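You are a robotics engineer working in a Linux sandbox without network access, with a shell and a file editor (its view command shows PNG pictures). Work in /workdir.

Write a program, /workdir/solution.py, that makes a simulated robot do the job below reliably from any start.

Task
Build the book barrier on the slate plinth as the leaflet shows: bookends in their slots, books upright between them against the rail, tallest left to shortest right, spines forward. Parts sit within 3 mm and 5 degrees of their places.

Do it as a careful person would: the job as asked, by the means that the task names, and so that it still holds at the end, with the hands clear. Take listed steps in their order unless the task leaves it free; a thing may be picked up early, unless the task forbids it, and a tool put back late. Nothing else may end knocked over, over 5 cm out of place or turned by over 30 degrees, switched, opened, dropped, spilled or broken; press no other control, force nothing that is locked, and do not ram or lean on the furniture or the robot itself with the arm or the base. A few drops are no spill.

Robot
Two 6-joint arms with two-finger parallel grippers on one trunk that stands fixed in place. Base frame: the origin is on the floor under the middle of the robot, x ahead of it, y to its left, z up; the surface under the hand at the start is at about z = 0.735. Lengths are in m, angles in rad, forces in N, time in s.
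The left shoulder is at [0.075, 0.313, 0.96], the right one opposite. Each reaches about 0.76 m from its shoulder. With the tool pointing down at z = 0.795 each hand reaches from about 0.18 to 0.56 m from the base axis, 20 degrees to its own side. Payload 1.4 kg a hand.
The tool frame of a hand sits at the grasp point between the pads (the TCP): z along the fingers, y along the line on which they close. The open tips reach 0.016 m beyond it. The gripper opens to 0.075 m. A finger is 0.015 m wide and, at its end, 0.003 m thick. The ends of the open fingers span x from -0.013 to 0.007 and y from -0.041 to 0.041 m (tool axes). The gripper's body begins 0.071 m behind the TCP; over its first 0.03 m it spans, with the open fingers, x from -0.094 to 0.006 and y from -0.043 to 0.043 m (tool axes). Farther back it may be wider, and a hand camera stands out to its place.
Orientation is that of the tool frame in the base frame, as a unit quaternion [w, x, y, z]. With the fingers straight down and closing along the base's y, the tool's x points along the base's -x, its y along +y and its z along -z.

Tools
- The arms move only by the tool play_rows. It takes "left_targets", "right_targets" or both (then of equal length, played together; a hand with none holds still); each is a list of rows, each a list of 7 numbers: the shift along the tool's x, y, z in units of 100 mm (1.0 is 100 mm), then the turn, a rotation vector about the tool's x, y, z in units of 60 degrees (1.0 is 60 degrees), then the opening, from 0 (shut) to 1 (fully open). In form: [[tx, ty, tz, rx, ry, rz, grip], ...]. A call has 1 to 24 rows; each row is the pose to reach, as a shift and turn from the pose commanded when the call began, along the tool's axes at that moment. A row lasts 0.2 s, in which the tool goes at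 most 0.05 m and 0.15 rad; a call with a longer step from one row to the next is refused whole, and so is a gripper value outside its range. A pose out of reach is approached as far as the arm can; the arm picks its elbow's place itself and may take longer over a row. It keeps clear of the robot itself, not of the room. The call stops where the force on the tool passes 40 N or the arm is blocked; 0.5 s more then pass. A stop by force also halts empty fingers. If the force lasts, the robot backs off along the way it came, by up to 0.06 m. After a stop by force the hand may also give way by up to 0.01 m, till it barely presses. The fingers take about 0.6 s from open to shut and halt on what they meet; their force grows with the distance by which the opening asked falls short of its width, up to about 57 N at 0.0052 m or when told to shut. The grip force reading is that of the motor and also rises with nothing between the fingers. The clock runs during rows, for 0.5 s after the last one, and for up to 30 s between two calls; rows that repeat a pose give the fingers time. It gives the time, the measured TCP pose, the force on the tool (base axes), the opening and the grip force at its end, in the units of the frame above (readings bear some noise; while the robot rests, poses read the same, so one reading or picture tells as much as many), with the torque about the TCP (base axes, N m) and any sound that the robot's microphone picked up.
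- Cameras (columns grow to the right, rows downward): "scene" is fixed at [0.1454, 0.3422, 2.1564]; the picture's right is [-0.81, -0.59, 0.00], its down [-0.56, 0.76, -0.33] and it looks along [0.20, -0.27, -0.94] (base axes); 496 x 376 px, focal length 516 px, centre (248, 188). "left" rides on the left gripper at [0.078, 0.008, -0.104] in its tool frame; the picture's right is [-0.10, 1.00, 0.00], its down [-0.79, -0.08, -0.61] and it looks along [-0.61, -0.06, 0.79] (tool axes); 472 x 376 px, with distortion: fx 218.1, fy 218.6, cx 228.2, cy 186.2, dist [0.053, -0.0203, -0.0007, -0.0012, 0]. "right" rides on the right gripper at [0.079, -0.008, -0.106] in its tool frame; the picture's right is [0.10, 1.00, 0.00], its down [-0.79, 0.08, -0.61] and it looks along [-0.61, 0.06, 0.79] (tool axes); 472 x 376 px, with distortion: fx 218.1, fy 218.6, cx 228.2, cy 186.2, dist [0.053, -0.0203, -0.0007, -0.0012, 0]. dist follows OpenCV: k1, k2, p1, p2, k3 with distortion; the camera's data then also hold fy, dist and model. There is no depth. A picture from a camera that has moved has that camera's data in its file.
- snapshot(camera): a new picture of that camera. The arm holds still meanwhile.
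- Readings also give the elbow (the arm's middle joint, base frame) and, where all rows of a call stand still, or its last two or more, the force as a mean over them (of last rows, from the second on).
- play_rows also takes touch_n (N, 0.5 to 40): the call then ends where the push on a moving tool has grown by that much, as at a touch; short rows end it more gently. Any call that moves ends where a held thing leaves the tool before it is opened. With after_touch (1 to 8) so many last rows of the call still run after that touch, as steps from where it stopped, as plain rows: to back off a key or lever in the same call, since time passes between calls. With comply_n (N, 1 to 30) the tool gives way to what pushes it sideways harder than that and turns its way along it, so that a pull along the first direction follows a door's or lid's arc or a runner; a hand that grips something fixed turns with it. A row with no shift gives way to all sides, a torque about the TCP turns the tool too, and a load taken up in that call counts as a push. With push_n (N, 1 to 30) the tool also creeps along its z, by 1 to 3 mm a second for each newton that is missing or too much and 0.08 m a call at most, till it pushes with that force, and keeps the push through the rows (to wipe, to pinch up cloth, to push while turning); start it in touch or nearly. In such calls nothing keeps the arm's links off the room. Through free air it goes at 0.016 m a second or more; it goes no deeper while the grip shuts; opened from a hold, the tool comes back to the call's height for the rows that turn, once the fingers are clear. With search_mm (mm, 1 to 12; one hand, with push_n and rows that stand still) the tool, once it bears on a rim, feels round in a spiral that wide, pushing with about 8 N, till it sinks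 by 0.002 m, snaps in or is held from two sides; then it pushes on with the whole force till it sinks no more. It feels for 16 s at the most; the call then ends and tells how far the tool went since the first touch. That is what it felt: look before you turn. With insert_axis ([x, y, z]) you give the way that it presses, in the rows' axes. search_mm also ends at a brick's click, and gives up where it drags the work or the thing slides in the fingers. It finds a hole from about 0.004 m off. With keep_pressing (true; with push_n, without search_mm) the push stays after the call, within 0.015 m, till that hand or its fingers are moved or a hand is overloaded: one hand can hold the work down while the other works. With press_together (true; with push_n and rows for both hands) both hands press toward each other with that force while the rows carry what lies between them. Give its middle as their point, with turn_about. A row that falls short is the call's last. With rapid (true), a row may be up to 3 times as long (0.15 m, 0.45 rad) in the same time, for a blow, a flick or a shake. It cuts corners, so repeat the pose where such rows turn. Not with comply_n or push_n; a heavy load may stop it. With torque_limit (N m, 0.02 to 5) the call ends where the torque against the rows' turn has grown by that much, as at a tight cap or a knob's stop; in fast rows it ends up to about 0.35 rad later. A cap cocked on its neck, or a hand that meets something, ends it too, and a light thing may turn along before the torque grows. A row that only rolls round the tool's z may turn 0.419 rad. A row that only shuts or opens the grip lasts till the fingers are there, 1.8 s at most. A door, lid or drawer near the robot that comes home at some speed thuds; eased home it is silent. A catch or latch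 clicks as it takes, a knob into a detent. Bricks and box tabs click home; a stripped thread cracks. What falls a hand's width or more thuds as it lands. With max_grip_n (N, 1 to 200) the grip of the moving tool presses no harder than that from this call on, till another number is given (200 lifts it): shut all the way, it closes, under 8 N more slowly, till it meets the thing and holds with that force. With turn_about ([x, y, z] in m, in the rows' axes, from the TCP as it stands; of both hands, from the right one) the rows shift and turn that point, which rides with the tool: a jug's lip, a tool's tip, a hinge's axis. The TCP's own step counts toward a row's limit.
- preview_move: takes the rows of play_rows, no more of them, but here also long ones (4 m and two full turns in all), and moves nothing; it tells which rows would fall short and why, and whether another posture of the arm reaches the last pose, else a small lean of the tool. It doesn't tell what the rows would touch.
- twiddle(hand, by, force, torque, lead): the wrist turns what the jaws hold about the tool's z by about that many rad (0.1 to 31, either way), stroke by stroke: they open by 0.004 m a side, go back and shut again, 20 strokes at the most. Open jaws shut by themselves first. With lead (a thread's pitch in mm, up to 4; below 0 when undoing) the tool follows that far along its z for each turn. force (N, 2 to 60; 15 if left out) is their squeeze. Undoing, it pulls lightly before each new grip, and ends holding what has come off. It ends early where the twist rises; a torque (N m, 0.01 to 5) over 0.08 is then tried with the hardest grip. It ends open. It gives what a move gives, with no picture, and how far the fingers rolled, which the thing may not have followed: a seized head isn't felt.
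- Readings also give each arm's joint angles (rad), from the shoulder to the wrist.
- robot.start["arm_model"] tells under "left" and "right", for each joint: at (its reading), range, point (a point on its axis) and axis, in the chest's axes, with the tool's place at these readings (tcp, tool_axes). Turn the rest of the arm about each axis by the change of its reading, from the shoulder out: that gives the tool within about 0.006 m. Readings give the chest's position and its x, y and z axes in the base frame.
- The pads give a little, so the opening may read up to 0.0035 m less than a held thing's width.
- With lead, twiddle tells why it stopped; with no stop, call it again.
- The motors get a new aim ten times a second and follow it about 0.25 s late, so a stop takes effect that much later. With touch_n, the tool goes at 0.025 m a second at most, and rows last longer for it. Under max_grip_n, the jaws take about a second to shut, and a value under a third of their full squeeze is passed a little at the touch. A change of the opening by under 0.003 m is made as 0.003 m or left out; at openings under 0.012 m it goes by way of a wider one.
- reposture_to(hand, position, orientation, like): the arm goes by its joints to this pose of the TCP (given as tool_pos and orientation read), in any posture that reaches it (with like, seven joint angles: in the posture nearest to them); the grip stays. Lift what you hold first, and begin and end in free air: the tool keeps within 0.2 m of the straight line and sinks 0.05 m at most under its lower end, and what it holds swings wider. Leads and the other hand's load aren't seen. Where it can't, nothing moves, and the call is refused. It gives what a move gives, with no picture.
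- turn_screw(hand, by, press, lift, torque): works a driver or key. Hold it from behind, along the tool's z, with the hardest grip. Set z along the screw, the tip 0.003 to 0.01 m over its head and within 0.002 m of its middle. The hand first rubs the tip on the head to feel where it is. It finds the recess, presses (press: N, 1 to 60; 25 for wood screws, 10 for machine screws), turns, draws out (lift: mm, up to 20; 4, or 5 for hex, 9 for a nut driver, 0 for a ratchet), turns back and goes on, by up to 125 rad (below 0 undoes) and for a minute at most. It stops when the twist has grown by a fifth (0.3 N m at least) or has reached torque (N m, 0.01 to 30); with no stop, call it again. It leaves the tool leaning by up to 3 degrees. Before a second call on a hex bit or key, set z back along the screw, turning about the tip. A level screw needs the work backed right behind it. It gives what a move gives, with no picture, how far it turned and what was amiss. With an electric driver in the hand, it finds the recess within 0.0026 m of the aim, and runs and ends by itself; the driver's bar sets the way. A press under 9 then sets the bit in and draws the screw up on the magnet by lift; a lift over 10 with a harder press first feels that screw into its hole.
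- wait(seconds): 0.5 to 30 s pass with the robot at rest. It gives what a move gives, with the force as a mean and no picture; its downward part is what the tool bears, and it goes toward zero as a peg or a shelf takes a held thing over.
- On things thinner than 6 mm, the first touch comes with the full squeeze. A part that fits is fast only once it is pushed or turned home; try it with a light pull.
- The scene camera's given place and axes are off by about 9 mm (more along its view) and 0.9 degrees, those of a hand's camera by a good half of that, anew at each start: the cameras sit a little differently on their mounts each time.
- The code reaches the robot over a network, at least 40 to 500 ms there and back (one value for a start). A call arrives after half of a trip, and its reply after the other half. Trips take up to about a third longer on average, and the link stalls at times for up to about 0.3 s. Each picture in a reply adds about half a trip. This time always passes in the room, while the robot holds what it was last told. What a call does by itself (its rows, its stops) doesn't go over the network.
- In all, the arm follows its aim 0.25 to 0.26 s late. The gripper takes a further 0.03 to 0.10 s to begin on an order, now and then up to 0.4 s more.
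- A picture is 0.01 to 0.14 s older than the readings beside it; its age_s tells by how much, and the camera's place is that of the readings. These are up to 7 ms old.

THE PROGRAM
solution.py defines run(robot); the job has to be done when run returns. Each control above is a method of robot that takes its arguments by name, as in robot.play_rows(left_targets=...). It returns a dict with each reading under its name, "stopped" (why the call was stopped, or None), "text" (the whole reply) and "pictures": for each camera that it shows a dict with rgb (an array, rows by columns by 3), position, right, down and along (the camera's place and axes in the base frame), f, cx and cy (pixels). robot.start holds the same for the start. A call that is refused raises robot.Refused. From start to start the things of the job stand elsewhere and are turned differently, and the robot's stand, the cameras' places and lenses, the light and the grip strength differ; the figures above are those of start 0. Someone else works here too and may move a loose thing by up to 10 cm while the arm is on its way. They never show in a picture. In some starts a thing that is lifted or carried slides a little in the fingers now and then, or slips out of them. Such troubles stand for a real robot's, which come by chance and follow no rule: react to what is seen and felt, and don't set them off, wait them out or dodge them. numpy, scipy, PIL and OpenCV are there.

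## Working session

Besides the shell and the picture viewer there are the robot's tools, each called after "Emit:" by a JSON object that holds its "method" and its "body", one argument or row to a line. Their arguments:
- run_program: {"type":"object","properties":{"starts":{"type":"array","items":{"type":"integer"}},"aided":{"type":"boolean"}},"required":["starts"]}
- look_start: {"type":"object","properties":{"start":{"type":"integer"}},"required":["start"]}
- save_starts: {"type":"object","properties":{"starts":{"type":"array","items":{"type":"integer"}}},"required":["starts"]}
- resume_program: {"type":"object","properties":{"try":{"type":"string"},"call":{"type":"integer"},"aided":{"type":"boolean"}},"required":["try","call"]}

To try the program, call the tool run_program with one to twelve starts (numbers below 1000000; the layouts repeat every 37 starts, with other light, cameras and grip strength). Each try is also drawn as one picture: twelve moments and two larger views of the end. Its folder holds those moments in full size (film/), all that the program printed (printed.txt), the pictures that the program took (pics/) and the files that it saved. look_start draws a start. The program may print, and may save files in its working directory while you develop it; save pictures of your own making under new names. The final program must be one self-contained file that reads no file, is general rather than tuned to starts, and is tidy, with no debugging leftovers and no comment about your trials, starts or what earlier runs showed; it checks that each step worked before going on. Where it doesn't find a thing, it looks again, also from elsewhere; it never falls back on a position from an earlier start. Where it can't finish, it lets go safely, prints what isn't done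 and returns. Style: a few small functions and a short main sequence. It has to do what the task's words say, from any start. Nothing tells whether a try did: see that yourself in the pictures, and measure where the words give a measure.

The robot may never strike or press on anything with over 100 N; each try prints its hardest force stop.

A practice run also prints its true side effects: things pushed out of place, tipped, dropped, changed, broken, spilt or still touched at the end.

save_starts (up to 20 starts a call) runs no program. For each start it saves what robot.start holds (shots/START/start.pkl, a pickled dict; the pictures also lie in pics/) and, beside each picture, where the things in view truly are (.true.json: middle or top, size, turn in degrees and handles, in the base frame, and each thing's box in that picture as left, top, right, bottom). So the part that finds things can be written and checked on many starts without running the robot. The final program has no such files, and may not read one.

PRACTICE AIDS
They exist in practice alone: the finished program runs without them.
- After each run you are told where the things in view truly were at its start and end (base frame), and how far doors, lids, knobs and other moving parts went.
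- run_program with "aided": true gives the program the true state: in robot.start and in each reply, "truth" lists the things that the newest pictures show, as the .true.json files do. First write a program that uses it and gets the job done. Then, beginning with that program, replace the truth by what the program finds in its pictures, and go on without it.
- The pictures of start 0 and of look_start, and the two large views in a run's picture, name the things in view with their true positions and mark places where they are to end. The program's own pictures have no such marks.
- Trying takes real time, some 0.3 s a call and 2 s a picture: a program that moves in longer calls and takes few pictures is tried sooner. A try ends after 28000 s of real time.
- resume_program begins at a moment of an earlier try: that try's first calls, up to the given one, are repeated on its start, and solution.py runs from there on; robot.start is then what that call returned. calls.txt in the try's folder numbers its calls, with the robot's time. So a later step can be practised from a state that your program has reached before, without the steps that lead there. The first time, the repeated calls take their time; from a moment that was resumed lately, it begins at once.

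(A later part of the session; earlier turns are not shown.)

```bash
cd /workdir && ls && ls dev && wc -l dev/core.py dev/task.py dev/dbg.py && cat dev/task.py
```

```text
__pycache__
dev
pics
runs
shots
solution.py
start0
view
a1.py
a10.py
a2.py
a3.py
a4.py
a5.py
a6.py
a7.py
a8.py
a9.py
ba.py
base.py
build.sh
cols.pkl
core.py
core_025.py
core_026.py
core_old.py
dbg.py
e1.py
final.py
fing.pkl
fing.py
fing2.pkl
fing2.py
fing3.pkl
fing3.py
j1.py
j2.py
j3.py
kin.py
mm.py
mont.py
overview.py
poses.pkl
reach.py
sum.py
sum8.sh
t1.py
t2.py
t3.py
t4.py
t5.py
t6.py
t7.py
t8.py
t9.py
task.py
task_025.py
task_026.py
task_old.py
views.pkl
vis0.py
vis1.py
x1.py
  675 dev/core.py
  439 dev/task.py
  174 dev/dbg.py
 1288 total
# ---------------------------------------------------------------- getting about

CELL, HEADROOM, TALLEST = 0.004, 0.025, 0.21
CAMERA = box((0.06, 0.096), (-0.024, 0.024), (-0.124, -0.086))
LOOKOUTS = (((0.34, 0.08, 1.02), 15, 0), ((0.40, 0.04, 1.0), 28, 25), ((0.30, 0.22, 1.0), 30, 0),
            ((0.32, 0.40, 1.03), 22, -15))  # the left hand's position, pitch and yaw
BY_CLARITY = ("yellow", "orange", "blue", "green", "pink", "brown", "black", "white", "left bookend", "right bookend")


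def shifted(T, x=0.0, y=0.0, z=0.0):
    return frame((x, y, z)) @ T


def cells(points):
    return tuple(np.moveaxis(((points[..., :2] + (0, 0.8)) / CELL).astype(int).clip(0, 399), -1, 0))


def skyline(world):
    """A map of how high things stand, widened by a margin; a missing part might stand anywhere."""
    heights = np.full((400, 400), BOARD_Z + TALLEST * bool(world.missing()))
    for part in world.known():
        if not part.holder:
            points = carry(part.pose(), part.edges[:, :3])
            np.maximum.at(heights, cells(points), points[:, 2])
    return cv2.dilate(heights, np.ones((9, 9)))


def route(world, arm, goal):
    """The stops on the shortest way to a pose that leads the hand over all that stands between;
    a load is lifted straight up and carried level and low."""
    start, heights = arm.tool(), skyline(world)
    bulk = [((corners[:, None] + corners) / 2).reshape(-1, 3) for corners in (*arm.solids(), CAMERA)]
    bulk += [carry(inv(start) @ part.pose(), part.edges[::5, :3]) for part in world.known() if part.holder is arm]
    bulk = np.unique(np.vstack(bulk).round(3), axis=0)

    def level(A, B):
        points = np.linspace(*[carry(shifted(T, z=-T[2, 3]), bulk) for T in (A, B)], int(gap(A, B) / 0.02) + 2)
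        return (heights[cells(points)] - points[..., 2]).max() + HEADROOM

    def raised(T, z):
        return shifted(T, z=z - T[2, 3])

    middle, routes = start @ frame(*np.split(coords(inv(start) @ goal) / 2, 2)), []
    around = box(np.arange(-0.15, 0.16, 0.05), np.arange(-0.2, 0.21, 0.04), [0])
    for via in (start, goal, *[shifted(middle, *step) for step in around if middle[0, 3] + step[0] > 0.32]):
        first, second = max(level(start, via), start[2, 3]), max(level(via, goal), goal[2, 3])
        levels = (first, second) if arm.loads else (max(first, second),)
        stops = [raised(start, first), *[raised(via, z) for z in levels], raised(goal, second)]
        points = np.array([start, *stops, goal])[:, :3, 3]
        above = points[1:, 2] + points[:-1, 2] - 2 * points[:, 2].min()
        routes.append((norm(np.diff(points, axis=0), axis=1) @ (1 + 5 * bool(arm.loads) * above), stops))
    for _, stops in sorted(routes, key=lambda way: way[0]):
        stops = [T for T, last in zip(stops, [start, *stops]) if min(gap(T, last), gap(T, goal)) > 5 * MM]
        if all(arm.solve(T)[1] for T in stops):
            return stops
    raise Trouble(f"the {arm.side} arm finds no free way")


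def travel(world, arm, goal, opening=None, within=10 * MM):
    for stop in route(world, arm, goal):
        arm.go(stop, 10 * MM)
    arm.go(goal, within, opening)


def nearer_arm(world, part):
    return world.arms["left" if part.pose()[1, 3] > world.plinth.pose()[1, 3] else "right"]


def clear_hands(world):
    """Puts down whatever the hands hold and takes them out of the way."""
    for part in world.known():
        if part.holder:
            put_back(world, part.holder, part)
    for arm in world.arms.values():
        aside, arm.loads = hand((0.30, arm.sign * 0.38, 1.03), 40), []
        if arm.opening == 0:
            arm.set_opening(0.045)
        if gap(arm.tool(), aside) > 0.08:
            travel(world, arm, aside, OPEN)


# ---------------------------------------------------------------- finding the parts

def measure(world, arm, part, spread, likeness):
    """Looks for a part that may be off by so much; less of it shows in the row than when it stands free."""
    in_row = (np.abs(offset(world, part)[:2]) < (40, 8)).all()
    world.doubt(part, spread)
    return world.look(arm, part, *((0.35, 0.05) if in_row else (0.55, likeness if part.name in BOOKS else 0.55)))


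def confirm(world, arm, part, spread):
    """Makes sure that a part right before the hand is still there."""
    measure(world, arm, part, spread, 0.07)
    if not part.sure:
        raise Trouble(f"the {part.name} is not where it was")


def inspect(world, part):
    """Looks at a part from close by and above, follows it up if it stands elsewhere, or else forgets its place."""
    arm = nearer_arm(world, part)
    over = hand((-0.086, 0, 0.225), 30) if part.name in BOOKS else hand((-0.06, 0, 0.215), 45)
    for _ in range(3):
        with suppress(Trouble):
            travel(world, arm, frame(part.pose()[:3, 3]) @ over, OPEN)
        view = measure(world, arm, part, (10, 4, 0, 0, 0, 4), 0.25)
        part.known = part.sure
        if part.sure or not world.find([view], part):
            return
    part.known = False


def survey(world, shift):
    """Looks over the table with both hands and searches the pictures for the missing parts."""
    plinth, views = world.plinth, []
    for arm in world.arms.values():
        clear_hands(world)
        for (x, y, z), pitch, yaw in LOOKOUTS:
            travel(world, arm, hand((x + shift, arm.sign * (y + shift), z), pitch, arm.sign * yaw), OPEN)
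            view = world.look(arm)
            if not plinth.known and world.find([view], plinth):
                plinth.known = plinth.sure = view.placed = world.fuse(view, [plinth], least=0.55)
            elif plinth.known and not view.placed:
                view.placed = world.reorient(view, plinth)
            views.append(view)
    found = [part for part in map(world.parts.get, BY_CLARITY) if not part.known and world.find(views, part)]
    for part in sorted(found, key=lambda part: abs(abs(part.pose()[1, 3] - plinth.pose()[1, 3]) - 0.29)):
        if part.name in BOOKS and not part.sure:
            inspect(world, part)


def locate(world, part):
    """Makes sure of where a part stands; searches the table, anew from other places, for all that is missing."""
    for shift in (0, 0.02, -0.02, 0.04):
        if world.missing():
            survey(world, shift)
        if part.known:
            inspect(world, part)
        if not world.missing():
            return
    raise Trouble(f"cannot find the {', '.join(world.missing())}")


# ---------------------------------------------------------------- handling

def places():
    """Where the parts belong, in the plinth's frame and in the leaflet's order."""
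    found, y = {"left bookend": frame((SLOT_X, SLOT_Y, PLINTH_TOP - SLOT_DEPTH))}, SLOT_Y - END_THICKNESS / 2
    slack = (2 * y - sum(book[0] for book in BOOKS.values())) / (len(BOOKS) + 1)
    for name, (thickness, _, _) in BOOKS.items():
        y -= slack + thickness
        found[name] = frame((RAIL_X - BOOK_DEPTH / 2, y + thickness / 2, PLINTH_TOP))
    return found | {"right bookend": shifted(found["left bookend"], y=-2 * SLOT_Y)}


PLACES = places()


def offset(world, part):
    """How a part lies against its place, in mm and degrees."""
    return coords(inv(world.plinth.pose() @ PLACES[part.name]) @ part.pose()) / np.repeat([MM, DEG], 3)


def in_place(world, part):
    return part.known and (np.abs(offset(world, part)) < (3, 3, 3.5, 5, 5, 5)).all()


def standing(world, T):
    """The upright pose on the plinth or the board under this one."""
    on_plinth = (np.abs((inv(world.plinth.pose()) @ T)[:2, 3]) < (0.066, 0.146)).all()
    return frame((*T[:2, 3], BOARD_Z + PLINTH_TOP * on_plinth), (0, 0, np.arctan2(T[1, 0], T[0, 0])))


def weight(part):
    return 5600 * np.prod(part.size) if part.name in BOOKS else 5.4


def bear(arm, part, push=(0, 0, 0), at=(0, 0, 0)):
    """Lets the arm's commands allow for a held part's weight, and for a push that it is to give with a point of it."""
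    middle = (0, 0, part.size[2] / 2) if part.name in BOOKS else (0.009, 0, 0.07)
    points = carry(inv(arm.tool()) @ part.pose(), np.array([middle, at]))
    arm.loads = list(zip(-np.array([(0, 0, weight(part)), push]), points))


def bringing(arm, part, T):
    """The tool's pose that brings the held part to this pose."""
    return T @ inv(part.pose()) @ arm.tool()


def grips(arm, part):
    return abs(arm.read("grip_width") - part.size[1]) < 3.5 * MM


def pick_up(world, arm, part):
    """Shuts the hand on a part, which the pads centre but do not turn, and sees that it comes up."""
    arm.set_opening(0)
    if not grips(arm, part):
        raise Trouble(f"the hand did not close on the {part.name}")
    part.origin, part.imprint, inside = part.pose(), None, inv(arm.tool()) @ part.pose()
    world.put(part, inside @ frame((0, inv(inside)[1, 3], 0)), (0.7, 0.4, 0.5, 0.7, 0.3, 0.3), arm)
    part.imprint = Imprint(world.look(arm), part)
    bear(arm, part)
    arm.move(shifted(arm.tool(), z=0.016), pace=0.01)
    world.loosen(arm, 0.2 * DEG)
    world.look(arm)


def bring(world, arm, part, place):
    """Carries the held part to a pose over the plinth, and watches it in the fingers at each stop."""
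    for _ in range(8):
        goal, grip = bringing(arm, part, world.plinth.pose() @ place), part.T
        for stop in (*route(world, arm, goal), goal):
            bear(arm, part)
            arm.go(stop, 8 * MM)
            world.look(arm)
            if gap(part.T, grip) > 3 * MM:
                break
        else:
            return
    raise Trouble(f"the {part.name} keeps sliding")


def let_go(world, arm, part):
    """Opens the hand on a part that stands."""
    arm.loads, T = [], standing(world, part.pose())
    arm.set_opening(part.size[1] + 0.016)
    world.put(part, T, (2, 0.7, 0, 0, 0, 0.7))


def put_back(world, arm, part):
    """Stands a part where it was taken from, a bookend beside its holder, unless it has left the fingers."""
    if grips(arm, part):
        goal = bringing(arm, part, part.origin)
        if norm((goal - arm.tool())[:2, 3]) > 0.025:
            goal = shifted(goal, y=0 if part.name in BOOKS else 0.04 * arm.sign)
            bear(arm, part)
            travel(world, arm, shifted(goal, z=0.02))
        arm.loads = []
        arm.move(goal, pace=0.01)
        arm.move(arm.tool(), pace=0.01)
    let_go(world, arm, part)


# ---------------------------------------------------------------- books

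PITCH, GRIP_HEIGHT, FINGERTIP = 48, 0.108, 0.017  # at this pitch the tips lie so far ahead of the TCP
GRIPPABLE = 24  # mm that a book has to stick out of the row


def at_spine(book, depth, lift=0.0):
    """The tool's pose with the TCP so deep inside a book's spine."""
    return book.pose() @ hand((depth - BOOK_DEPTH / 2, 0, GRIP_HEIGHT + lift), PITCH)


def grip_book(world, arm, book):
    confirm(world, arm, book, (6, 3, 0, 0, 0, 0.3))
    arm.go(at_spine(book, 0.006), 2.5 * MM, book.size[1] + 0.016, pace=0.012)
    pick_up(world, arm, book)


def stick_out(arm, book):
    """How far to stand a held book out of the row: the fingers stay clear of its neighbour, with room for a push."""
    return max((inv(book.pose()) @ arm.tool())[0, 3] + BOOK_DEPTH / 2 + FINGERTIP + 0.005, 0.035)


def set_down(world, arm, book):
    """Stands the held book in its lane, in small hops until it is right."""
    correction = np.array([0, 1.5, 0, 0, 0, 0])
    for hop in range(9):
        out = stick_out(arm, book)
        target = shifted(PLACES[book.name], -out) @ frame(*np.split(correction * np.repeat([MM, DEG], 3), 2))
        goal = bringing(arm, book, world.plinth.pose() @ target)
        bear(arm, book)
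        arm.move(shifted(goal, 0, -0.006, 0.01))
        arm.move(goal, pace=0.005)
        arm.loads = []
        arm.move(shifted(goal, z=-0.002), pace=0.01)
        seen = world.look(arm).placed
        off = offset(world, book) + (out / MM, 0, 0, 0, 0, 0)
        if seen and (np.abs(off) < np.multiply((3, 0.7, 2.5, 1.2, 2.5, 1.2), 1 + 0.2 * hop)).all():
            break
        correction -= 0.65 * off.clip(-4, 4) * (1, 1, 0, 1, 0, 1)
    let_go(world, arm, book)
    arm.go(at_spine(book, -FINGERTIP - 0.008), 3 * MM, pace=0.015)
    world.look(arm, book)
    if not book.sure or abs(offset(world, book)[1]) > 3:
        raise Trouble(f"the {book.name} book does not stand in its lane")


def push(world, arm, book, to):
    """Pushes a standing book with two fingertips, which square it, to so many mm beyond its place, and looks at it."""
    place, touch = world.plinth.pose() @ PLACES[book.name], inv(book.pose()) @ at_spine(book, -FINGERTIP)
    x, y = offset(world, book)[:2] * MM
    arm.go(at_spine(book, -FINGERTIP - 0.005), 2 * MM, 0.012)
    arm.loads = [(np.array([-0.5 * weight(book), 0, 0]), np.array([-0.007, 0, 0.016]))]
    arm.move(shifted(place @ touch, to * MM, y), pace=0.005)
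    felt, arm.loads = coords(inv(place) @ arm.tool() @ inv(touch)), []
    world.put(book, place @ frame((min(max(felt[0], x), 0), y, 0), (0, 0, felt[5] * (to < 0))), (2, 1, 0, 0, 0, 0.2))
    arm.move(at_spine(book, -FINGERTIP - 0.012, 0.004), pace=0.015)
    world.look(arm, book, 0.35)
    if not book.sure:
        raise Trouble(f"the {book.name} book is not where it was pushed")


def line_up(world, arm, book):
    """Squares a book that sticks out of the row, which shows where it heads, and stands it anew until that is right."""
    for within in (0.9, 1.2, 1.5, 2):
        push(world, arm, book, offset(world, book)[0] + 6)
        ahead, aside, *_, turn = offset(world, book)
        if abs(aside + turn * DEG * 45) < within or ahead > -GRIPPABLE:
            return
        arm.set_opening(book.size[1] + 0.016)
        grip_book(world, arm, book)
        set_down(world, arm, book)


def place_book(world, book):
    arm, (ahead, aside, *_) = nearer_arm(world, book), offset(world, book)
    travel(world, arm, at_spine(book, -0.028, 0.012), book.size[1] + 0.016, 4 * MM)
    if ahead < -GRIPPABLE or abs(aside) > 8:
        grip_book(world, arm, book)
        bring(world, arm, book, shifted(PLACES[book.name], -0.035, -0.022, 0.026))
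        set_down(world, arm, book)
        line_up(world, arm, book)
    else:
        confirm(world, arm, book, (3, 1.5, 0, 0, 0, 0.3))
    push(world, arm, book, 4)
    if offset(world, book)[0] < -2:
        raise Trouble(f"the {book.name} book is not at the rail")
    at_rail = shifted(PLACES[book.name], y=offset(world, book)[1] * MM)
    world.put(book, world.plinth.pose() @ at_rail, (0.3, 0.5, 0, 0, 0, 0.2))
    book.sure = True


# ---------------------------------------------------------------- bookends

def grip_end(world, arm, end):
    arm.go(end.pose() @ hand((-0.02, 0, END_HEIGHT + 0.005), 45))
    confirm(world, arm, end, (6, 3, 0, 0, 0, 1.5))
    arm.go(end.pose() @ hand((0.017, 0, END_HEIGHT - 0.009), 45), 2 * MM, 0.04, pace=0.012)
    pick_up(world, arm, end)


def tilted(sign, x, y, z, pitch=4, lean=8, yaw=0):
    """A bookend's pose, tipped back and outward, with its lowest corner so many mm back, outward and up
    from that corner of the slot's rim."""
    corner = frame((0.045, sign * END_THICKNESS / 2, 0))
    at = frame((SLOT_X + x * MM, sign * (SLOT_Y + y * MM), PLINTH_TOP + z * MM))
    return at @ corner @ frame(turn=DEG * np.array([-sign * lean, pitch, yaw])) @ inv(corner)


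def insert(world, arm, end):
    """Drops a corner of the held bookend into its slot, presses it into the slot's corner and sets it upright."""
    def press(pose, back=0.0, outward=0.0, down=2.0):
        bear(arm, end, (back, arm.sign * outward, -down), (0.045, arm.sign * END_THICKNESS / 2, 0))
        arm.move(bringing(arm, end, world.plinth.pose() @ tilted(arm.sign, *pose)), pace=0.005)

    def depths():
        world.look(arm)
        foot = box((-0.045, 0.045), (-END_THICKNESS / 2, END_THICKNESS / 2), [0])
        return (PLINTH_TOP - carry(inv(world.plinth.pose()) @ end.pose(), foot)[:, 2]) / MM

    bring(world, arm, end, tilted(arm.sign, -8, 26, 26, 0, 0))
    for inward, outward in ((5, 1.5), (8, 2), (3, 2.5), (12, 2.5), (18, 2)):
        press((-8, 14, 18), down=0)
        world.look(arm)
        press((-8, 5, 6), down=0)
        press((-8, -inward, 4), down=0)
        press((-8, -inward, -1), down=1.5)
        press((-8, 0, -4, 4, 7), outward=outward)
        if depths().max() > 3:
            press((0, 0, -5, 4, 3), back=2.5, outward=0.3)
            press((0, 0, -7, 2, 1), back=2)
            for yaw, back in ((0, 0), (1.5, 2), (-1.5, 2), (0, -1)):
                press((0, 0, -8, 0, 0, yaw), back)
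                if depths().min() > 4:
                    return
        arm.move(shifted(arm.tool(), z=0.018))
    raise Trouble(f"the {end.name} does not go into its slot")


def place_end(world, end):
    arm = world.arms[end.name.split()[0]]
    if not in_place(world, end):
        grip_end(world, arm, end)
        insert(world, arm, end)
        bear(arm, end)
        arm.move(arm.tool(), pace=0.005)
        arm.set_opening(END_THICKNESS + 0.016)
        arm.loads = []
        world.put(end, world.plinth.pose() @ PLACES[end.name], (0.4, 0.4, 0.4, 0.4, 0.4, 0.4))
        arm.move(shifted(arm.tool(), -0.03, 0, 0.04))
    travel(world, arm, frame(end.pose()[:3, 3]) @ hand((-0.045, -0.05, END_HEIGHT + 0.035), 45, 35), OPEN)
    world.doubt(end, (0, 0, 3, 1, 1, 0))
    world.look(arm, end)
    if not (end.sure and in_place(world, end)):
        raise Trouble(f"the {end.name} is not seated")


# ---------------------------------------------------------------- the job

def install(world, part):
    """Gets a part into its place, starting over where a step fails."""
    for _ in range(6):
        try:
            clear_hands(world)
            locate(world, part)
            (place_book if part.name in BOOKS else place_end)(world, part)
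            part.fixed = True
            return
        except Trouble as trouble:
            print(f"Starting over with the {part.name}: {trouble}.")
    raise Trouble(f"the {part.name} could not be placed")


def review(world):
    """Measures the finished row once more from above, each half with the hand on its side."""
    for arm in world.arms.values():
        clear_hands(world)
        travel(world, arm, world.plinth.pose() @ hand((-0.086, arm.sign * 0.06, 0.25), 30), OPEN)
        half = [world.parts[name] for name, place in PLACES.items() if place[1, 3] * arm.sign > 0]
        for part in half:
            world.doubt(part, (1.5, 0.7, 0, 0, 0, 0))
        view = world.look(arm)
        for part in half:
            part.fixed = part.sure or world.fuse(view, [part], least=0.3) or part.match > 0.2


def run(robot):
    world = World(robot)
    try:
        for name in PLACES:
            install(world, world.parts[name])
        review(world)
    except (Trouble, robot.Refused) as trouble:
        print(f"Stopped: {trouble}.")
    with suppress(Trouble, robot.Refused):
        clear_hands(world)
    undone = [name for name in PLACES if not (world.parts[name].fixed and in_place(world, world.parts[name]))]
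    print(f"Not seen in place: {', '.join(undone)}." if undone else "The barrier stands; all parts are in place.")
```

```bash
cd /workdir && cat dev/core.py
```

```text
"""Builds the book barrier: the left bookend, the books from the tallest to the shortest, the right bookend.

The hand cameras match models of the parts to their pictures, which also corrects the arms' readings.
Books are stood on the plinth sticking out and then pushed to the rail; bookends go in corner first.
"""
from contextlib import suppress

import cv2
import numpy as np
from scipy.ndimage import gaussian_filter1d
from scipy.optimize import minimize
from scipy.spatial import ConvexHull
from scipy.spatial.transform import Rotation

MM, DEG = 0.001, np.pi / 180
UP, ROUND = (0, 0, 1), ((0, 1), (1, 3), (3, 2), (2, 0))
inv, norm = np.linalg.inv, np.linalg.norm

# The kit. Sizes are in m, colours are shares of the table's white.
BOARD_Z = 0.744
PLINTH_TOP, RAIL_X, SLOT_X, SLOT_Y, SLOT_DEPTH = 0.024, 0.056, -0.0048, 0.1194, 0.013
BOOK_DEPTH, END_THICKNESS, END_HEIGHT = 0.112, 0.018, 0.165
SLOPE = (-0.045, 0, 0.03), (0.009, 0, END_HEIGHT)  # a bookend's sloping front
COVER, SPINE, SUNK = 0.002, 0.004, 0.003
BOOKS = {  # thickness, height, colour
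    "black": (0.030, 0.186, (0.34, 0.33, 0.33)),
    "white": (0.026, 0.178, (1.10, 1.07, 1.03)),
    "green": (0.028, 0.170, (0.35, 0.53, 0.37)),
    "yellow": (0.024, 0.162, (1.00, 0.86, 0.30)),
    "blue": (0.027, 0.154, (0.40, 0.50, 0.70)),
    "pink": (0.024, 0.146, (0.98, 0.67, 0.74)),
    "brown": (0.026, 0.138, (0.68, 0.48, 0.36)),
    "orange": (0.025, 0.130, (1.05, 0.51, 0.31)),
}
PAGES, GRANITE = (0.97, 0.90, 0.78), (0.78, 0.71, 0.57)
SLATE, WOOD = (0.36, 0.36, 0.375), (0.48, 0.34, 0.19)

# The outline of the open left gripper as its camera sees it: both ends of each line, in mm, tool axes.
FINGER_LINES = MM * np.array([
    (6, 41, 11.3, 6, 45.4, -13), (6, 47.5, -17.4, 6, 60.5, -48.4), (2, 62.7, -68.3, -35, 63, -68.1),
    (-10.2, 37.6, 10.2, -22.9, 37.9, -3.3), (-28.4, 38.3, -9.6, -46, 39.5, -29.1),
    (6, -41, 11.3, 6, -45.4, -13), (6, -47.6, -17.5, 6, -61.6, -50.9), (2, -62.5, -61.2, -35, -62.2, -61.3),
    (-10.2, -37.6, 10.2, -22.9, -37.9, -3.3), (-28.4, -38.3, -9.6, -50.2, -39.8, -33.8),
    (6, 5.5, -62.9, 6, 26.5, -62.9), (-1.3, -18, -69.6, -1.3, 1.4, -69.6)]).reshape(-1, 2, 3)
FINGER = MM * np.array([(x, y, z) for z, far, thick in ((16, -7, 3), (-52, -67, 25), (-68, -78, 25))
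                        for x in (6, far) for y in (0, thick)])
OPEN = 0.075
STIFFNESS = np.array([80, 80, 80, 80, 10, 10, 10])  # of the joints, in N m per rad
PLAY = 0.25 * DEG  # how much of a joint's error changes with the posture


class Trouble(Exception):
    """A step did not work."""


# ---------------------------------------------------------------- geometry

def frame(shift=(0, 0, 0), turn=(0, 0, 0)):
    T = np.eye(4)
    T[:3, :3], T[:3, 3] = cv2.Rodrigues(np.array(turn, float))[0], shift
    return T


def coords(T):
    """The shift and the rotation vector of a frame."""
    return np.r_[T[:3, 3], Rotation.from_matrix(T[:3, :3]).as_rotvec()]


def gap(T, other):
    """How far two poses lie apart, a degree counting as a millimetre."""
    return norm(coords(inv(T) @ other) * np.repeat([1, MM / DEG], 3))


def hand(position, pitch, yaw=0):
    """A tool pose: fingers down and closing along y, then pitched forward and turned left by so many degrees."""
    return frame(position, (0, 0, yaw * DEG)) @ frame(turn=(0, np.pi - pitch * DEG, 0))


def carry(T, points):
    return points @ T[:3, :3].T + T[:3, 3]


def twists(T):
    """The twists (v, w) of shifts along and turns about the axes of a frame, one to a column."""
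    return np.block([[T[:3, :3], np.cross(T[:3, 3], T[:3, :3].T).T], [np.zeros((3, 3)), T[:3, :3]]])


def box(xs, ys, zs):
    return np.array([(x, y, z) for x in xs for y in ys for z in zs], float)


def edge(a, b, faces=(UP, UP), facing=(1, 2)):
    """Points along an edge, each with its direction, the normals of the two faces that meet there,
    and the least and the most of these that may face the camera for the edge to show."""
    a, b = np.array(a), np.array(b)
    points = np.linspace(a, b, max(2, int(norm(b - a) / (2 * MM))) + 2)[1:-1]
    return np.c_[points, np.tile(np.r_[(b - a) / norm(b - a), *faces, facing], (len(points), 1))]


def hull_edges(corners):
    hull = ConvexHull(corners)
    normals = hull.equations[:, :3]
    return [edge(*corners[np.intersect1d(hull.simplices[i], hull.simplices[j])], normals[[i, j]])
            for i, near in enumerate(hull.neighbors) for j in near if j > i and normals[i] @ normals[j] < 0.999]


def book_edges(thickness, height):
    """A hardback's edges; on its top, the borders between the cover and the sunken pages show best."""
    x, y, low, back = BOOK_DEPTH / 2, thickness / 2, height - SUNK, (-1, 0, 0)
    inner, spine = y - COVER, SPINE - x
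    edges = [edge((-x, -y, 0), (-x, y, 0), (back, back)), edge((-x, -y, height), (-x, y, height), (back, UP), (1, 1)),
             edge((spine, -inner, height), (spine, inner, height), (back, UP), (2, 2)),
             edge((x - SUNK, -inner, low), (x - SUNK, inner, low))]
    mark = box([-x], (-0.32 * y, 0.32 * y), (0.024 * height, 0.057 * height))  # the publisher's, on the spine
    edges += [edge(mark[i], mark[j], (back, back)) for i, j in ROUND]
    for k in (1, -1):
        out = (0, k, 0)
        edges += [edge((end * x, k * y, 0), (end * x, k * y, height), (out, (end, 0, 0))) for end in (1, -1)]
        edges += [edge((-x, k * y, 0), (x, k * y, 0), (out, out)),
                  edge((-x, k * y, height), (x, k * y, height), (out, UP), (1, 1)),
                  edge((spine, k * inner, height), (x, k * inner, height), (out, UP), (2, 2)),
                  edge((spine, -k * inner, low), (x - SUNK, -k * inner, low), (out, UP), (2, 2))]
    return edges


class Part:
    """A rigid thing made of coloured convex solids, with the edges and surface spots that it is known by."""

    def __init__(self, name, solids, edges, size=None):
        self.name, self.size = name, size
        self.T, self.state = np.eye(4), np.zeros(6)  # its pose, and the filter's correction to it
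        self.holder, self.imprint, self.origin = None, None, None
        self.known, self.sure, self.fixed = False, False, size is None
        self.shown, self.fit, self.match = 0, 0.0, 0.0  # edge points in the last picture, and how well it agreed
        self.edges, self.edge_ids = np.vstack(edges), np.repeat(range(len(edges)), [len(e) for e in edges])
        self.hulls, spots, rng = [], [], np.random.default_rng(0)
        for corners, colour in solids:
            hull = ConvexHull(corners)
            self.hulls.append(np.unique(hull.equations.round(7), axis=0))
            for (a, b, c), normal in zip(corners[hull.simplices], hull.equations[:, :3]):
                paint = PAGES if name in BOOKS and max(normal[0], normal[2]) > 0.5 else colour
                area = norm(np.cross(b - a, c - a)) * (0.35 if paint is PAGES else 1)
                if abs(normal[1]) > 0.5:  # sides lie in shade and are often hidden
                    paint, area = np.multiply(paint, 0.6), area * (0.03 if name in BOOKS else 0.5)
                spots += [np.r_[w @ [a, b, c], normal * area, paint] for w in rng.dirichlet((1, 1, 1), 16)]
        self.spots = rng.permutation([spot for spot in spots if spot[3] < 1e-9 and spot[5] > -1e-9])

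    def pose(self):
        return (self.holder.tool() if self.holder else np.eye(4)) @ self.T @ frame(*np.split(self.state, 2))

    def hides(self, eye, points):
        back = inv(self.pose())
        eye = carry(back, eye)
        rays = carry(back, points) - eye
        reach, hidden = 1 - 3 * MM / norm(rays, axis=1), np.zeros(len(points), bool)
        for planes in self.hulls:
            rate = rays @ planes[:, :3].T + 1e-12
            meet = -(planes[:, :3] @ eye + planes[:, 3] + 0.2 * MM) / rate
            hidden |= np.where(rate < 0, meet, 0).max(1).clip(0) < np.minimum(np.where(rate > 0, meet, 9).min(1), reach)
        return hidden


def make_kit():
    slab = box((-0.066, 0.066), (-0.146, 0.146), (0, PLINTH_TOP))
    rail = box((RAIL_X - MM, 0.066), (-0.1452, 0.1452), (PLINTH_TOP - 0.0005, 0.0517))
    edges = [e for e in hull_edges(slab) + hull_edges(rail) if e[0, 2] > PLINTH_TOP - 0.0001]
    for k in (1, -1):
        rim = box((-0.0455, 0.0455), (-0.0095, 0.0095), [0]) + (SLOT_X, k * SLOT_Y, PLINTH_TOP)
        edges += [edge(rim[i], rim[j]) for i, j in ROUND]
    kit = [Part("plinth", [(slab, SLATE), (rail, WOOD)], edges)]
    for name, (thickness, height, colour) in BOOKS.items():
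        size = (BOOK_DEPTH, thickness, height)
        kit.append(Part(name, [(box((-0.5, 0.5), (-0.5, 0.5), (0, 1)) * size, colour)], book_edges(*size[1:]), size))
    outline = ((-0.045, 0, 0), (0.045, 0, 0), (0.045, 0, END_HEIGHT), *SLOPE)
    wedge = np.array([(x, y * END_THICKNESS, z) for x, _, z in outline for y in (-0.5, 0.5)])
    for name in ("left bookend", "right bookend"):
        kit.append(Part(name, [(wedge, GRANITE)], hull_edges(wedge), (0.09, END_THICKNESS, END_HEIGHT)))
    return {part.name: part for part in kit}


# ---------------------------------------------------------------- the arms

class Arm:
    """One arm. Poses given to it are true ones; it allows for the errors of its joint readings."""

    def __init__(self, robot, side):
        self.robot, self.side, self.sign, self.reply = robot, side, 1 if side == "left" else -1, robot.start
        model, chest = robot.start["arm_model"][side], np.array(robot.start["chest position"])
        self.at, self.axes, self.points = np.array(model["at"]), np.array(model["axis"]), model["point"] + chest
        self.ranges = np.array(model["range"])
        self.home = frame(model["tcp"] + chest, Rotation.from_matrix(np.transpose(model["tool_axes"])).as_rotvec())
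        self.mount = inv(self.read_pose()) @ camera_frame(robot.start["pictures"][side])
        self.state = np.zeros(26)  # joint offsets, joint play, the shoulder's shift and turn, the camera's
        self.opening, self.white, self.seen_at = OPEN, None, self.joints()
        self.aim, self.loads = self.read_pose(), []  # the commanded pose; forces and the tool's points where they act
        self.outline = Part("fingers", [], [edge(a, b, facing=(0, 2)) for a, b in FINGER_LINES * (1, self.sign, 1)])
        self.outline.holder = self

    def read(self, what):
        return np.array(self.reply[f"{self.side}_{what}"])

    def joints(self):
        return self.read("joint angles")

    def read_pose(self):
        return frame(self.read("tool_pos"), Rotation.from_quat(np.roll(self.read("orientation"), -1)).as_rotvec())

    def chain(self, joints):
        """The tool frame at these joint angles, and the twists of the joints."""
        T, columns = np.eye(4), []
        for axis, point, angle in zip(self.axes, self.points, joints - self.at):
            columns.append(np.r_[np.cross(carry(T, point), T[:3, :3] @ axis), T[:3, :3] @ axis])
            T = T @ frame(point) @ frame(turn=axis * angle) @ frame(-point)
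        return T @ self.home, np.transpose(columns)

    def true_chain(self, joints):
        T, J = self.chain(joints + self.state[:7] + self.state[7:14])
        return frame(self.state[14:17], self.state[17:20]) @ T, J

    def error(self, joints):
        """What takes the tool from where it is read to where it is, at these joint readings."""
        return self.true_chain(joints)[0] @ inv(self.chain(joints)[0])

    def tool(self):
        return self.error(self.joints()) @ self.read_pose()

    def solve(self, goal):
        """The joint readings at which the tool truly has this pose, and whether the arm gets there with ease."""
        joints = self.joints()
        for _ in range(30):
            T, J = self.true_chain(joints)
            J = np.vstack([J[:3] + np.cross(J[3:].T, T[:3, 3]).T, 0.3 * J[3:]])
            miss = np.r_[goal[:3, 3] - T[:3, 3], 0.3 * coords(goal @ inv(T))[3:]]
            joints = joints + np.linalg.solve(J.T @ J + 1e-4 * np.eye(7), J.T @ miss).clip(-0.3, 0.3)
            if norm(miss) < MM:
                break
        room = np.minimum(joints - self.ranges[:, 0], self.ranges[:, 1] - joints)[self.axes.any(1)]
        return joints, norm(miss) < MM and room.min() > 0.1 and joints[3] > 0.4

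    def aim_for(self, goal):
        """The pose to command for the tool to come to this true pose, with the soft joints giving way to its loads."""
        joints = self.solve(goal)[0]
        T, J = self.chain(joints)
        torques = sum(J.T @ np.r_[force, np.cross(carry(T, point), force)] for force, point in self.loads)
        return self.chain(joints - torques / STIFFNESS)[0] @ inv(T) @ inv(self.error(joints)) @ goal

    def play(self, aim, opening=None, pace=0.04):
        """Commands a straight move, at most so far in each row, and gently with a load."""
        self.opening = self.opening if opening is None else opening
        way, pace = coords(inv(self.aim) @ aim), min(pace, 0.014) if self.loads else pace
        count = int(np.clip(np.ceil(max(norm(way[:3]) / pace, norm(way[3:]) / 0.13)), 1, 23))
        rows = [[*(10 * step[:3]).tolist(), *(step[3:] / (60 * DEG)).tolist(), min(1.0, float(self.opening / OPEN))]
                for step in np.linspace(0 * way, way, count + 1)[1:]]
        self.reply = self.robot.play_rows(**{f"{self.side}_targets": rows + rows[-1:]})
        if self.reply["stopped"]:
            self.aim = self.read_pose()
            raise Trouble(self.reply["stopped"])
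        self.aim = self.aim_for(self.tool()) if "out of reach" in self.reply["text"] else aim
        if gap(self.aim, aim) > 15 * MM:
            raise Trouble(f"the {self.side} arm cannot reach")

    def move(self, goal, opening=None, pace=0.04):
        self.play(self.aim_for(goal), opening, pace)

    def nudge(self, goal):
        """Shifts the command by most of what the tool lacks to this true pose."""
        self.play(self.aim @ frame(*np.split(0.8 * coords(inv(self.tool()) @ goal), 2)))

    def go(self, goal, within=4 * MM, opening=None, pace=0.04):
        """Moves through free air, and on as long as friction in the joints leaves the tool off the goal."""
        self.move(goal, opening, pace)
        for most in (0.04, 0.03, 0.02, 0.012):
            if gap(self.tool(), goal) > most:
                raise Trouble(f"the {self.side} arm is held back")
            if gap(self.tool(), goal) > within:
                self.nudge(goal)

    def set_opening(self, opening):
        self.play(self.aim, opening)

    def solids(self):
        """The hand's solids in the tool frame."""
        half = self.read("grip_width") / 2
        fingers = [(FINGER + (0, half, 0)) * (1, sign, 1) for sign in (1, -1)]
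        return fingers + [box((-0.094, 0.006), (-0.044, 0.044), (-0.1, -0.062))]


# ---------------------------------------------------------------- seeing

def camera_frame(picture):
    axes = np.transpose([picture["right"], picture["down"], picture["along"]])
    return frame(picture["position"], Rotation.from_matrix(axes).as_rotvec())
< truncated lines 293-395 >
... 0, 1.5, 3):
            at = ((pixels + side * tangents)[:, None] + steps * normals[:, None]).astype(np.float32)
            profile += cv2.remap(self.image, at, None, cv2.INTER_LINEAR, borderMode=cv2.BORDER_REPLICATE) / 5
        return norm(profile[:, 4:] - profile[:, :-4], axis=2)

    def nearest_edges(self, pixels, normals, reach):
        """How far along each normal the picture's edge lies, and how well it shows."""
        strength = self.contrast(pixels, normals, reach + 0.5)
        before, here, after = strength[:, :-2], strength[:, 1:-1], strength[:, 2:]
        steps = np.arange(-reach, reach + 0.1, 0.5)
        merit = (here > before) * (here >= after) * np.sqrt(here) * np.exp(-0.8 * (steps / reach) ** 2)
        best = np.arange(len(pixels)), merit.argmax(1)
        finer = 0.25 * (before - after)[best] / np.minimum((before - 2 * here + after)[best], -1e-6)
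        return steps[best[1]] + finer.clip(-0.25, 0.25), ((here[best] - 0.03) / 0.06).clip(0, 1) * (merit[best] > 0)


class Imprint:
    """The pattern on the front of a part as the hand that has just gripped it sees it; it tells how the part slides."""

    def __init__(self, view, part):
        foot, top = ((-BOOK_DEPTH / 2, 0, 0), (-BOOK_DEPTH / 2, 0, part.size[2])) if part.name in BOOKS else SLOPE
        front = np.linspace(foot, top, 160)[:, None] + np.linspace(-0.3, 0.3, 7)[:, None] * (0, part.size[1], 0)
        self.points = front[view.shows(view.project(carry(part.pose(), front)))]
        self.pattern = view.pattern(carry(part.pose(), self.points)[None])[0]

    def find(self, view, part):
        """How well the pattern is found again, and the part's new pose in the hand if it has slid."""
        inside = inv(view.arm.tool()) @ part.pose()
        pivot = frame(turn=coords(inside)[3:])

        def poses(slides):
            return np.array([pivot @ frame((x * MM, 0, z * MM), (0, turn * DEG, 0)) @ pivot.T @ inside
                             for x, z, turn in slides])

        def merit(slides):
            T = view.arm.tool() @ poses(slides)
            found = view.pattern(self.points @ T[:, :3, :3].transpose(0, 2, 1) + T[:, None, :3, 3]) @ self.pattern
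            return found - np.square(slides) @ (2e-3, 1e-4, 2e-4)

        def refine(slide):
            simplex = slide + np.vstack([np.zeros(3), 0.5 * np.eye(3)])
            return minimize(lambda s: -merit([s])[0], slide, method="Nelder-Mead",
                            options={"initial_simplex": simplex, "xatol": 0.03})

        best = refine(np.zeros(3))
        if best.fun > -0.75:
            grid = box(np.arange(-4, 5, 2), np.arange(-24, 4, 0.8), np.arange(-8, 17, 1))
            merits = np.concatenate([merit(some) for some in np.array_split(grid, 20)])
            best = min([best, *map(refine, grid[np.argsort(-merits)[:4]])], key=lambda result: result.fun)
        return -best.fun, poses([best.x])[0] if -best.fun > merit([np.zeros(3)])[0] + 0.06 else None


def search(views, part, others):
    """Standing poses around the plinth at which the part's colours stand out in the pictures, the best first."""
    def match(poses, spots=part.spots, in_front=()):
        matches, shares = np.transpose([view.likeness(spots, poses, in_front) for view in views], (1, 0, 2))
        return (matches * shares).sum(0) / (shares.sum(0) + 0.2 * len(views) ** 0.5)

    def standing_out(poses, *args):
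        beside = [match(poses @ frame((0, k * max(0.04, np.ptp(part.edges[:, 1])), 0)), *args) for k in (1, -1)]
        return match(poses, *args) - 0.8 * np.minimum(*beside)

    step, rng, found = 0.01 if part.size else 0.02, np.random.default_rng(0), []
    grid = box(np.arange(0.33, 0.76, step), np.arange(-0.6, 0.6, step), [BOARD_Z])
    for other in others:
        local = carry(inv(other.pose()), grid)[:, :2]
        free = (np.abs(local) > np.ptp(other.edges[:, :2], axis=0) / 2 + (0.04, 0.008)).any(1)
        if other.name == "plinth" and part.name in BOOKS:
            on_top = (np.abs(local) < (0.06, 0.1)).all(1)
            grid[on_top, 2] += PLINTH_TOP
            free = (free | on_top) & (local[:, 0] < 0.18)
        elif other.name == "plinth":
            free &= (local[:, 0] < 0.25) & ((local[:, 1] > 0) == (part.name == "left bookend"))
        grid = grid[free]
    poses = np.tile(np.eye(4), (len(grid), 1, 1))
    poses[:, :3, 3] = grid
    merits = standing_out(poses, part.spots[:48])
    for _ in range(3):
        best = np.r_[grid[merits.argmax()], 0, 0, 0]
        merits[(np.abs(grid - best[:3]) < (6.1 * step, 2.1 * step, 1)).all(1)] = -1
        for size in (1, 0.6, 0.3):
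            tries = best + rng.normal(size=(60, 6)) * size * (2 * step, 0.6 * step, 0, 0, 0, 10 * DEG)
            rated = match(np.array([frame(t[:3], t[3:]) for t in tries])) - 0.4 * tries[:, 5] ** 2
            best = tries[np.argsort(-rated)[:4]].mean(0)
        pose = frame(best[:3], best[3:])
        found.append((standing_out(pose[None], part.spots, others)[0], pose))
    return sorted(found, key=lambda result: -result[0])


class World:
    """Where the parts and the arms truly are: one Kalman filter, fed with the edges in the hands' pictures."""

    def __init__(self, robot):
        self.robot, self.parts = robot, make_kit()
        self.plinth = self.parts["plinth"]
        self.arms = {side: Arm(robot, side) for side in ("left", "right")}
        things = [*self.arms.values(), *self.parts.values()]
        self.x, first = np.zeros(sum(len(thing.state) for thing in things)), 0
        self.P = np.zeros((len(self.x), len(self.x)))
        for thing in things:
            last = first + len(thing.state)
            thing.index, thing.state, first = np.arange(first, last), self.x[first:last], last
        for arm in self.arms.values():
            spread = np.r_[DEG * np.repeat([1, 2.3], [4, 3]), [PLAY] * 7, MM * np.array([7, 7, 4]),
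                           DEG * np.array([0.3, 0.6, 0.5]), [5 * MM] * 3, [0.5 * DEG] * 3]
            self.P[arm.index, arm.index] = spread ** 2

    def known(self):
        return [part for part in self.parts.values() if part.known]

    def missing(self):
        return [name for name, part in self.parts.items() if not part.known]

    def put(self, part, T, spread, holder=None):
        """Starts the estimate of a part afresh, measured from the plinth or from the hand that holds it."""
        shared = self.P[self.plinth.index]
        self.P = self.P - shared.T @ inv(shared[:, self.plinth.index] + 1e-12 * np.eye(6)) @ shared
        part.T, part.holder, part.known, part.state[:] = T, holder, True, 0
        self.P[part.index], self.P[:, part.index] = 0, 0
        self.doubt(part, spread)

    def doubt(self, part, spread):
        """Notes that a part may have moved by so many mm along and degrees about its axes."""
        self.P[part.index, part.index] += np.square(np.multiply(spread, [MM] * 3 + [DEG] * 3))
        part.sure = False

    def loosen(self, arm, extra=0.0):
        """Forgets the joints' play as far as the arm has moved since it was last seen."""
        moved, play = np.abs(arm.joints() - arm.seen_at), arm.index[7:14]
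        kept = np.exp(-2 * moved.max() - np.minimum(30 * moved, 0.1))
        arm.seen_at = arm.joints()
        self.x[play] *= kept
        self.P[play] *= kept[:, None]
        self.P[:, play] *= kept
        self.P[play, play] += (1 - kept ** 2) * PLAY ** 2 + extra ** 2

    def lever(self, part, view):
        """How each state twists the part against the camera."""
        A = np.zeros((6, len(self.x)))
        for arm, sign in ((view.arm, -1), (part.holder, 1)):
            if arm:
                J = arm.true_chain(arm.joints())[1]
                A[:, arm.index[:20]] += sign * np.c_[J, J, np.eye(6)]
        A[:, view.arm.index[20:]] -= twists(view.T)
        if part.known:
            A[:, part.index] += twists(part.pose())
        return A

    def outlines(self, view, parts):
        """The visible edge points of these parts: pixels, normals, how the states move them, weights,
        how far off they may be, and owners."""
        view.update()
        others, found = self.known(), []
        for owner, part in enumerate(parts):
            pixels, normals, pull, ids = view.edges(part, others)
            weight = 1 / (1 + np.bincount(ids)[ids] / 12)
            blur = np.hypot(1, 0.5 * MM * norm(pull[:, :3], axis=1) * bool(part.hulls))
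            found.append((pixels, normals, pull @ self.lever(part, view), weight, blur, np.full(len(ids), owner)))
        return [np.concatenate(column) for column in zip(*found)]

    def align(self, view, parts):
        """Finds the likeliest overlay of these parts on the picture by a random search within the doubt."""
        pixels, normals, J, weight, _, _ = self.outlines(view, parts)
        if len(pixels) < 8:
            return 0
        sizes, ways = np.linalg.eigh(self.P)
        root, rng = ways * np.sqrt(sizes.clip(0)), np.random.default_rng(0)
        _, gains, ways = np.linalg.svd(J @ root / np.sqrt(len(J)), full_matrices=False)
        if gains[0] < 0.6:
            return 0
        basis = root @ ways[:np.clip((gains > 0.3).sum(), 2, 8)].T
        moves, reach = J @ basis, int(min(3.5 * norm(gains) + 3, 40))
        strength = ((view.contrast(pixels, normals, reach) - 0.025) / 0.1).clip(0, 1) ** 0.7
        strength = (strength - 0.7 * gaussian_filter1d(strength, 10)) * weight[:, None]
        results = []
        for _ in range(4):
            mean, spread = np.zeros(basis.shape[1]), 1.5 * np.eye(basis.shape[1])
            for _ in range(8):
                blur = np.clip(0.5 * np.sqrt(np.mean(np.sum(moves @ spread * moves, 1))), 1.2, 4)
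                tries = rng.multivariate_normal(mean, spread, 500)
                at = (2 * (tries @ moves.T + reach)).round().astype(int).clip(0, 4 * reach)
                merit = gaussian_filter1d(strength, blur)[np.arange(len(J)), at].sum(1) - 0.15 * (tries ** 2).sum(1)
                best = tries[np.argsort(-merit)[:25]]
                mean, spread = best.mean(0), 1.3 * np.cov(best.T)
            results.append((merit.max(), mean))
        self.x += basis @ max(results, key=lambda result: result[0])[1]
        return gains[0]

    def settle(self, view, parts, lead=0.0):
        """Overlays these parts on the picture and rates each. Returns the fit of all, and the states and
        covariance that it implies; the filter itself stays as it was."""
        prior, P, good = self.x.copy(), self.P, np.zeros(1)
        self.x += lead
        if self.align(view, parts) > 4:
            self.align(view, parts)
        for reach in (3, 2, 1.5):
            pixels, normals, J, weight, blur, owners = self.outlines(view, parts)
            if len(pixels) < 8:
                P, good, owners = self.P, np.zeros(1), np.full(1, -1)
                break
            misses, trust = view.nearest_edges(pixels, normals, reach)
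            left, drift = misses, self.x - prior
            for _ in range(3):
                weights = weight * trust / (1 + (left / (0.35 * reach * blur)) ** 2) ** 2 / (0.4 * blur) ** 2
                P = np.linalg.solve(np.eye(len(P)) + self.P @ (J.T * weights) @ J, self.P)
                step = P @ (J.T @ (weights * (misses + J @ drift))) - drift
                left = misses - J @ step
            self.x += step
            good = trust * np.exp(-(left / (0.8 * blur)) ** 2)
        view.update()
        for owner, part in enumerate(parts):
            part.shown = (owners == owner).sum()
            part.fit = good[owners == owner].sum() / max(part.shown, 1)
            if part.known:
                others = [other for other in self.known() if other is not part]
                part.match = view.likeness(part.spots, part.pose()[None], others)[0][0]
        x, self.x[:] = self.x.copy(), prior
        return good.mean(), x, (P + P.T) / 2

    def fuse(self, view, parts, lead=0.0, least=0.42, likeness=0.0):
        """Takes in what the picture says of these parts, if their edges and colours fit it."""
        fit, x, P = self.settle(view, parts, lead)
        if fits := fit >= least and parts[0].match >= likeness:
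            self.x[:], self.P = x, P
        view.update()
        return fits

    def reorient(self, view, part):
        """Takes in a picture in which a known part shows far from where the arm's readings put it."""
        A = inv(twists(part.pose())) @ self.lever(part, view)
        gain = self.P @ A.T @ inv(A @ self.P @ A.T + np.diag(np.repeat([8 * MM, 3 * DEG], 3) ** 2))
        return any(self.fuse(view, [part], gain @ coords(inv(part.pose()) @ pose), 0.55)
                   for _, pose in search([view], part, []))

    def find(self, views, part):
        """Searches the pictures for a part whose place is not known."""
        merit, pose = search(views, part, self.known())[0]
        if merit > 0.15:
            self.put(part, pose, (10, 4, 0, 0, 0, 5) if part.size else (15, 15, 0, 0, 0, 4))
        return part.known

    def snapshot(self, arm):
        for each in self.arms.values():
            self.loosen(each)
        view = View(arm, self.robot.snapshot(camera=arm.side)["pictures"][arm.side], self.arms.values())
        if arm.read("grip_width") > OPEN - 0.3 * MM:
            self.fuse(view, [arm.outline], least=0.6)
            view.cover(self.arms.values())
        return view

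    def follow(self, view, part):
        """Takes in how a held part has slid in the fingers."""
        found, inside = part.imprint.find(view, part)
        if found < 0.4:
            raise Trouble(f"the {part.name} has slipped in the fingers")
        if inside is not None:
            self.put(part, inside, (0.7, 0.3, 0.5, 0.3, 0.5, 0.3), part.holder)

    def look(self, arm, target=None, least=0.42, likeness=0.0):
        """Takes a picture with this hand and brings all that shows well in it, and the target, up to date."""
        view = self.snapshot(arm)
        for part in self.known():
            if part.holder is arm:
                if part.imprint:
                    self.follow(view, part)
                self.fuse(view, [part])
            elif not part.fixed:
                self.P[part.index, part.index] += np.square((0.1 * MM, 0.1 * MM, 0, 0, 0, 0.1 * DEG))
        landmarks = [part for part in self.known() if part.sure]
        view.placed = bool(landmarks) and self.fuse(view, landmarks)
        for part in landmarks:
            if view.placed and not part.fixed and part.shown >= 50 and part.fit + part.match < 0.45:
                part.known = part.sure = False
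        for part in sorted(self.known(), key=lambda part: part is not target):
            if part is target:
                part.sure = part.sure or self.fuse(view, [part], 0.0, least, likeness)
            elif view.placed and not (part.sure or part.holder) and len(view.edges(part, self.known())[0]) >= 70:
                part.sure = self.fuse(view, [part], least=0.55, likeness=0.3)
        return view
```

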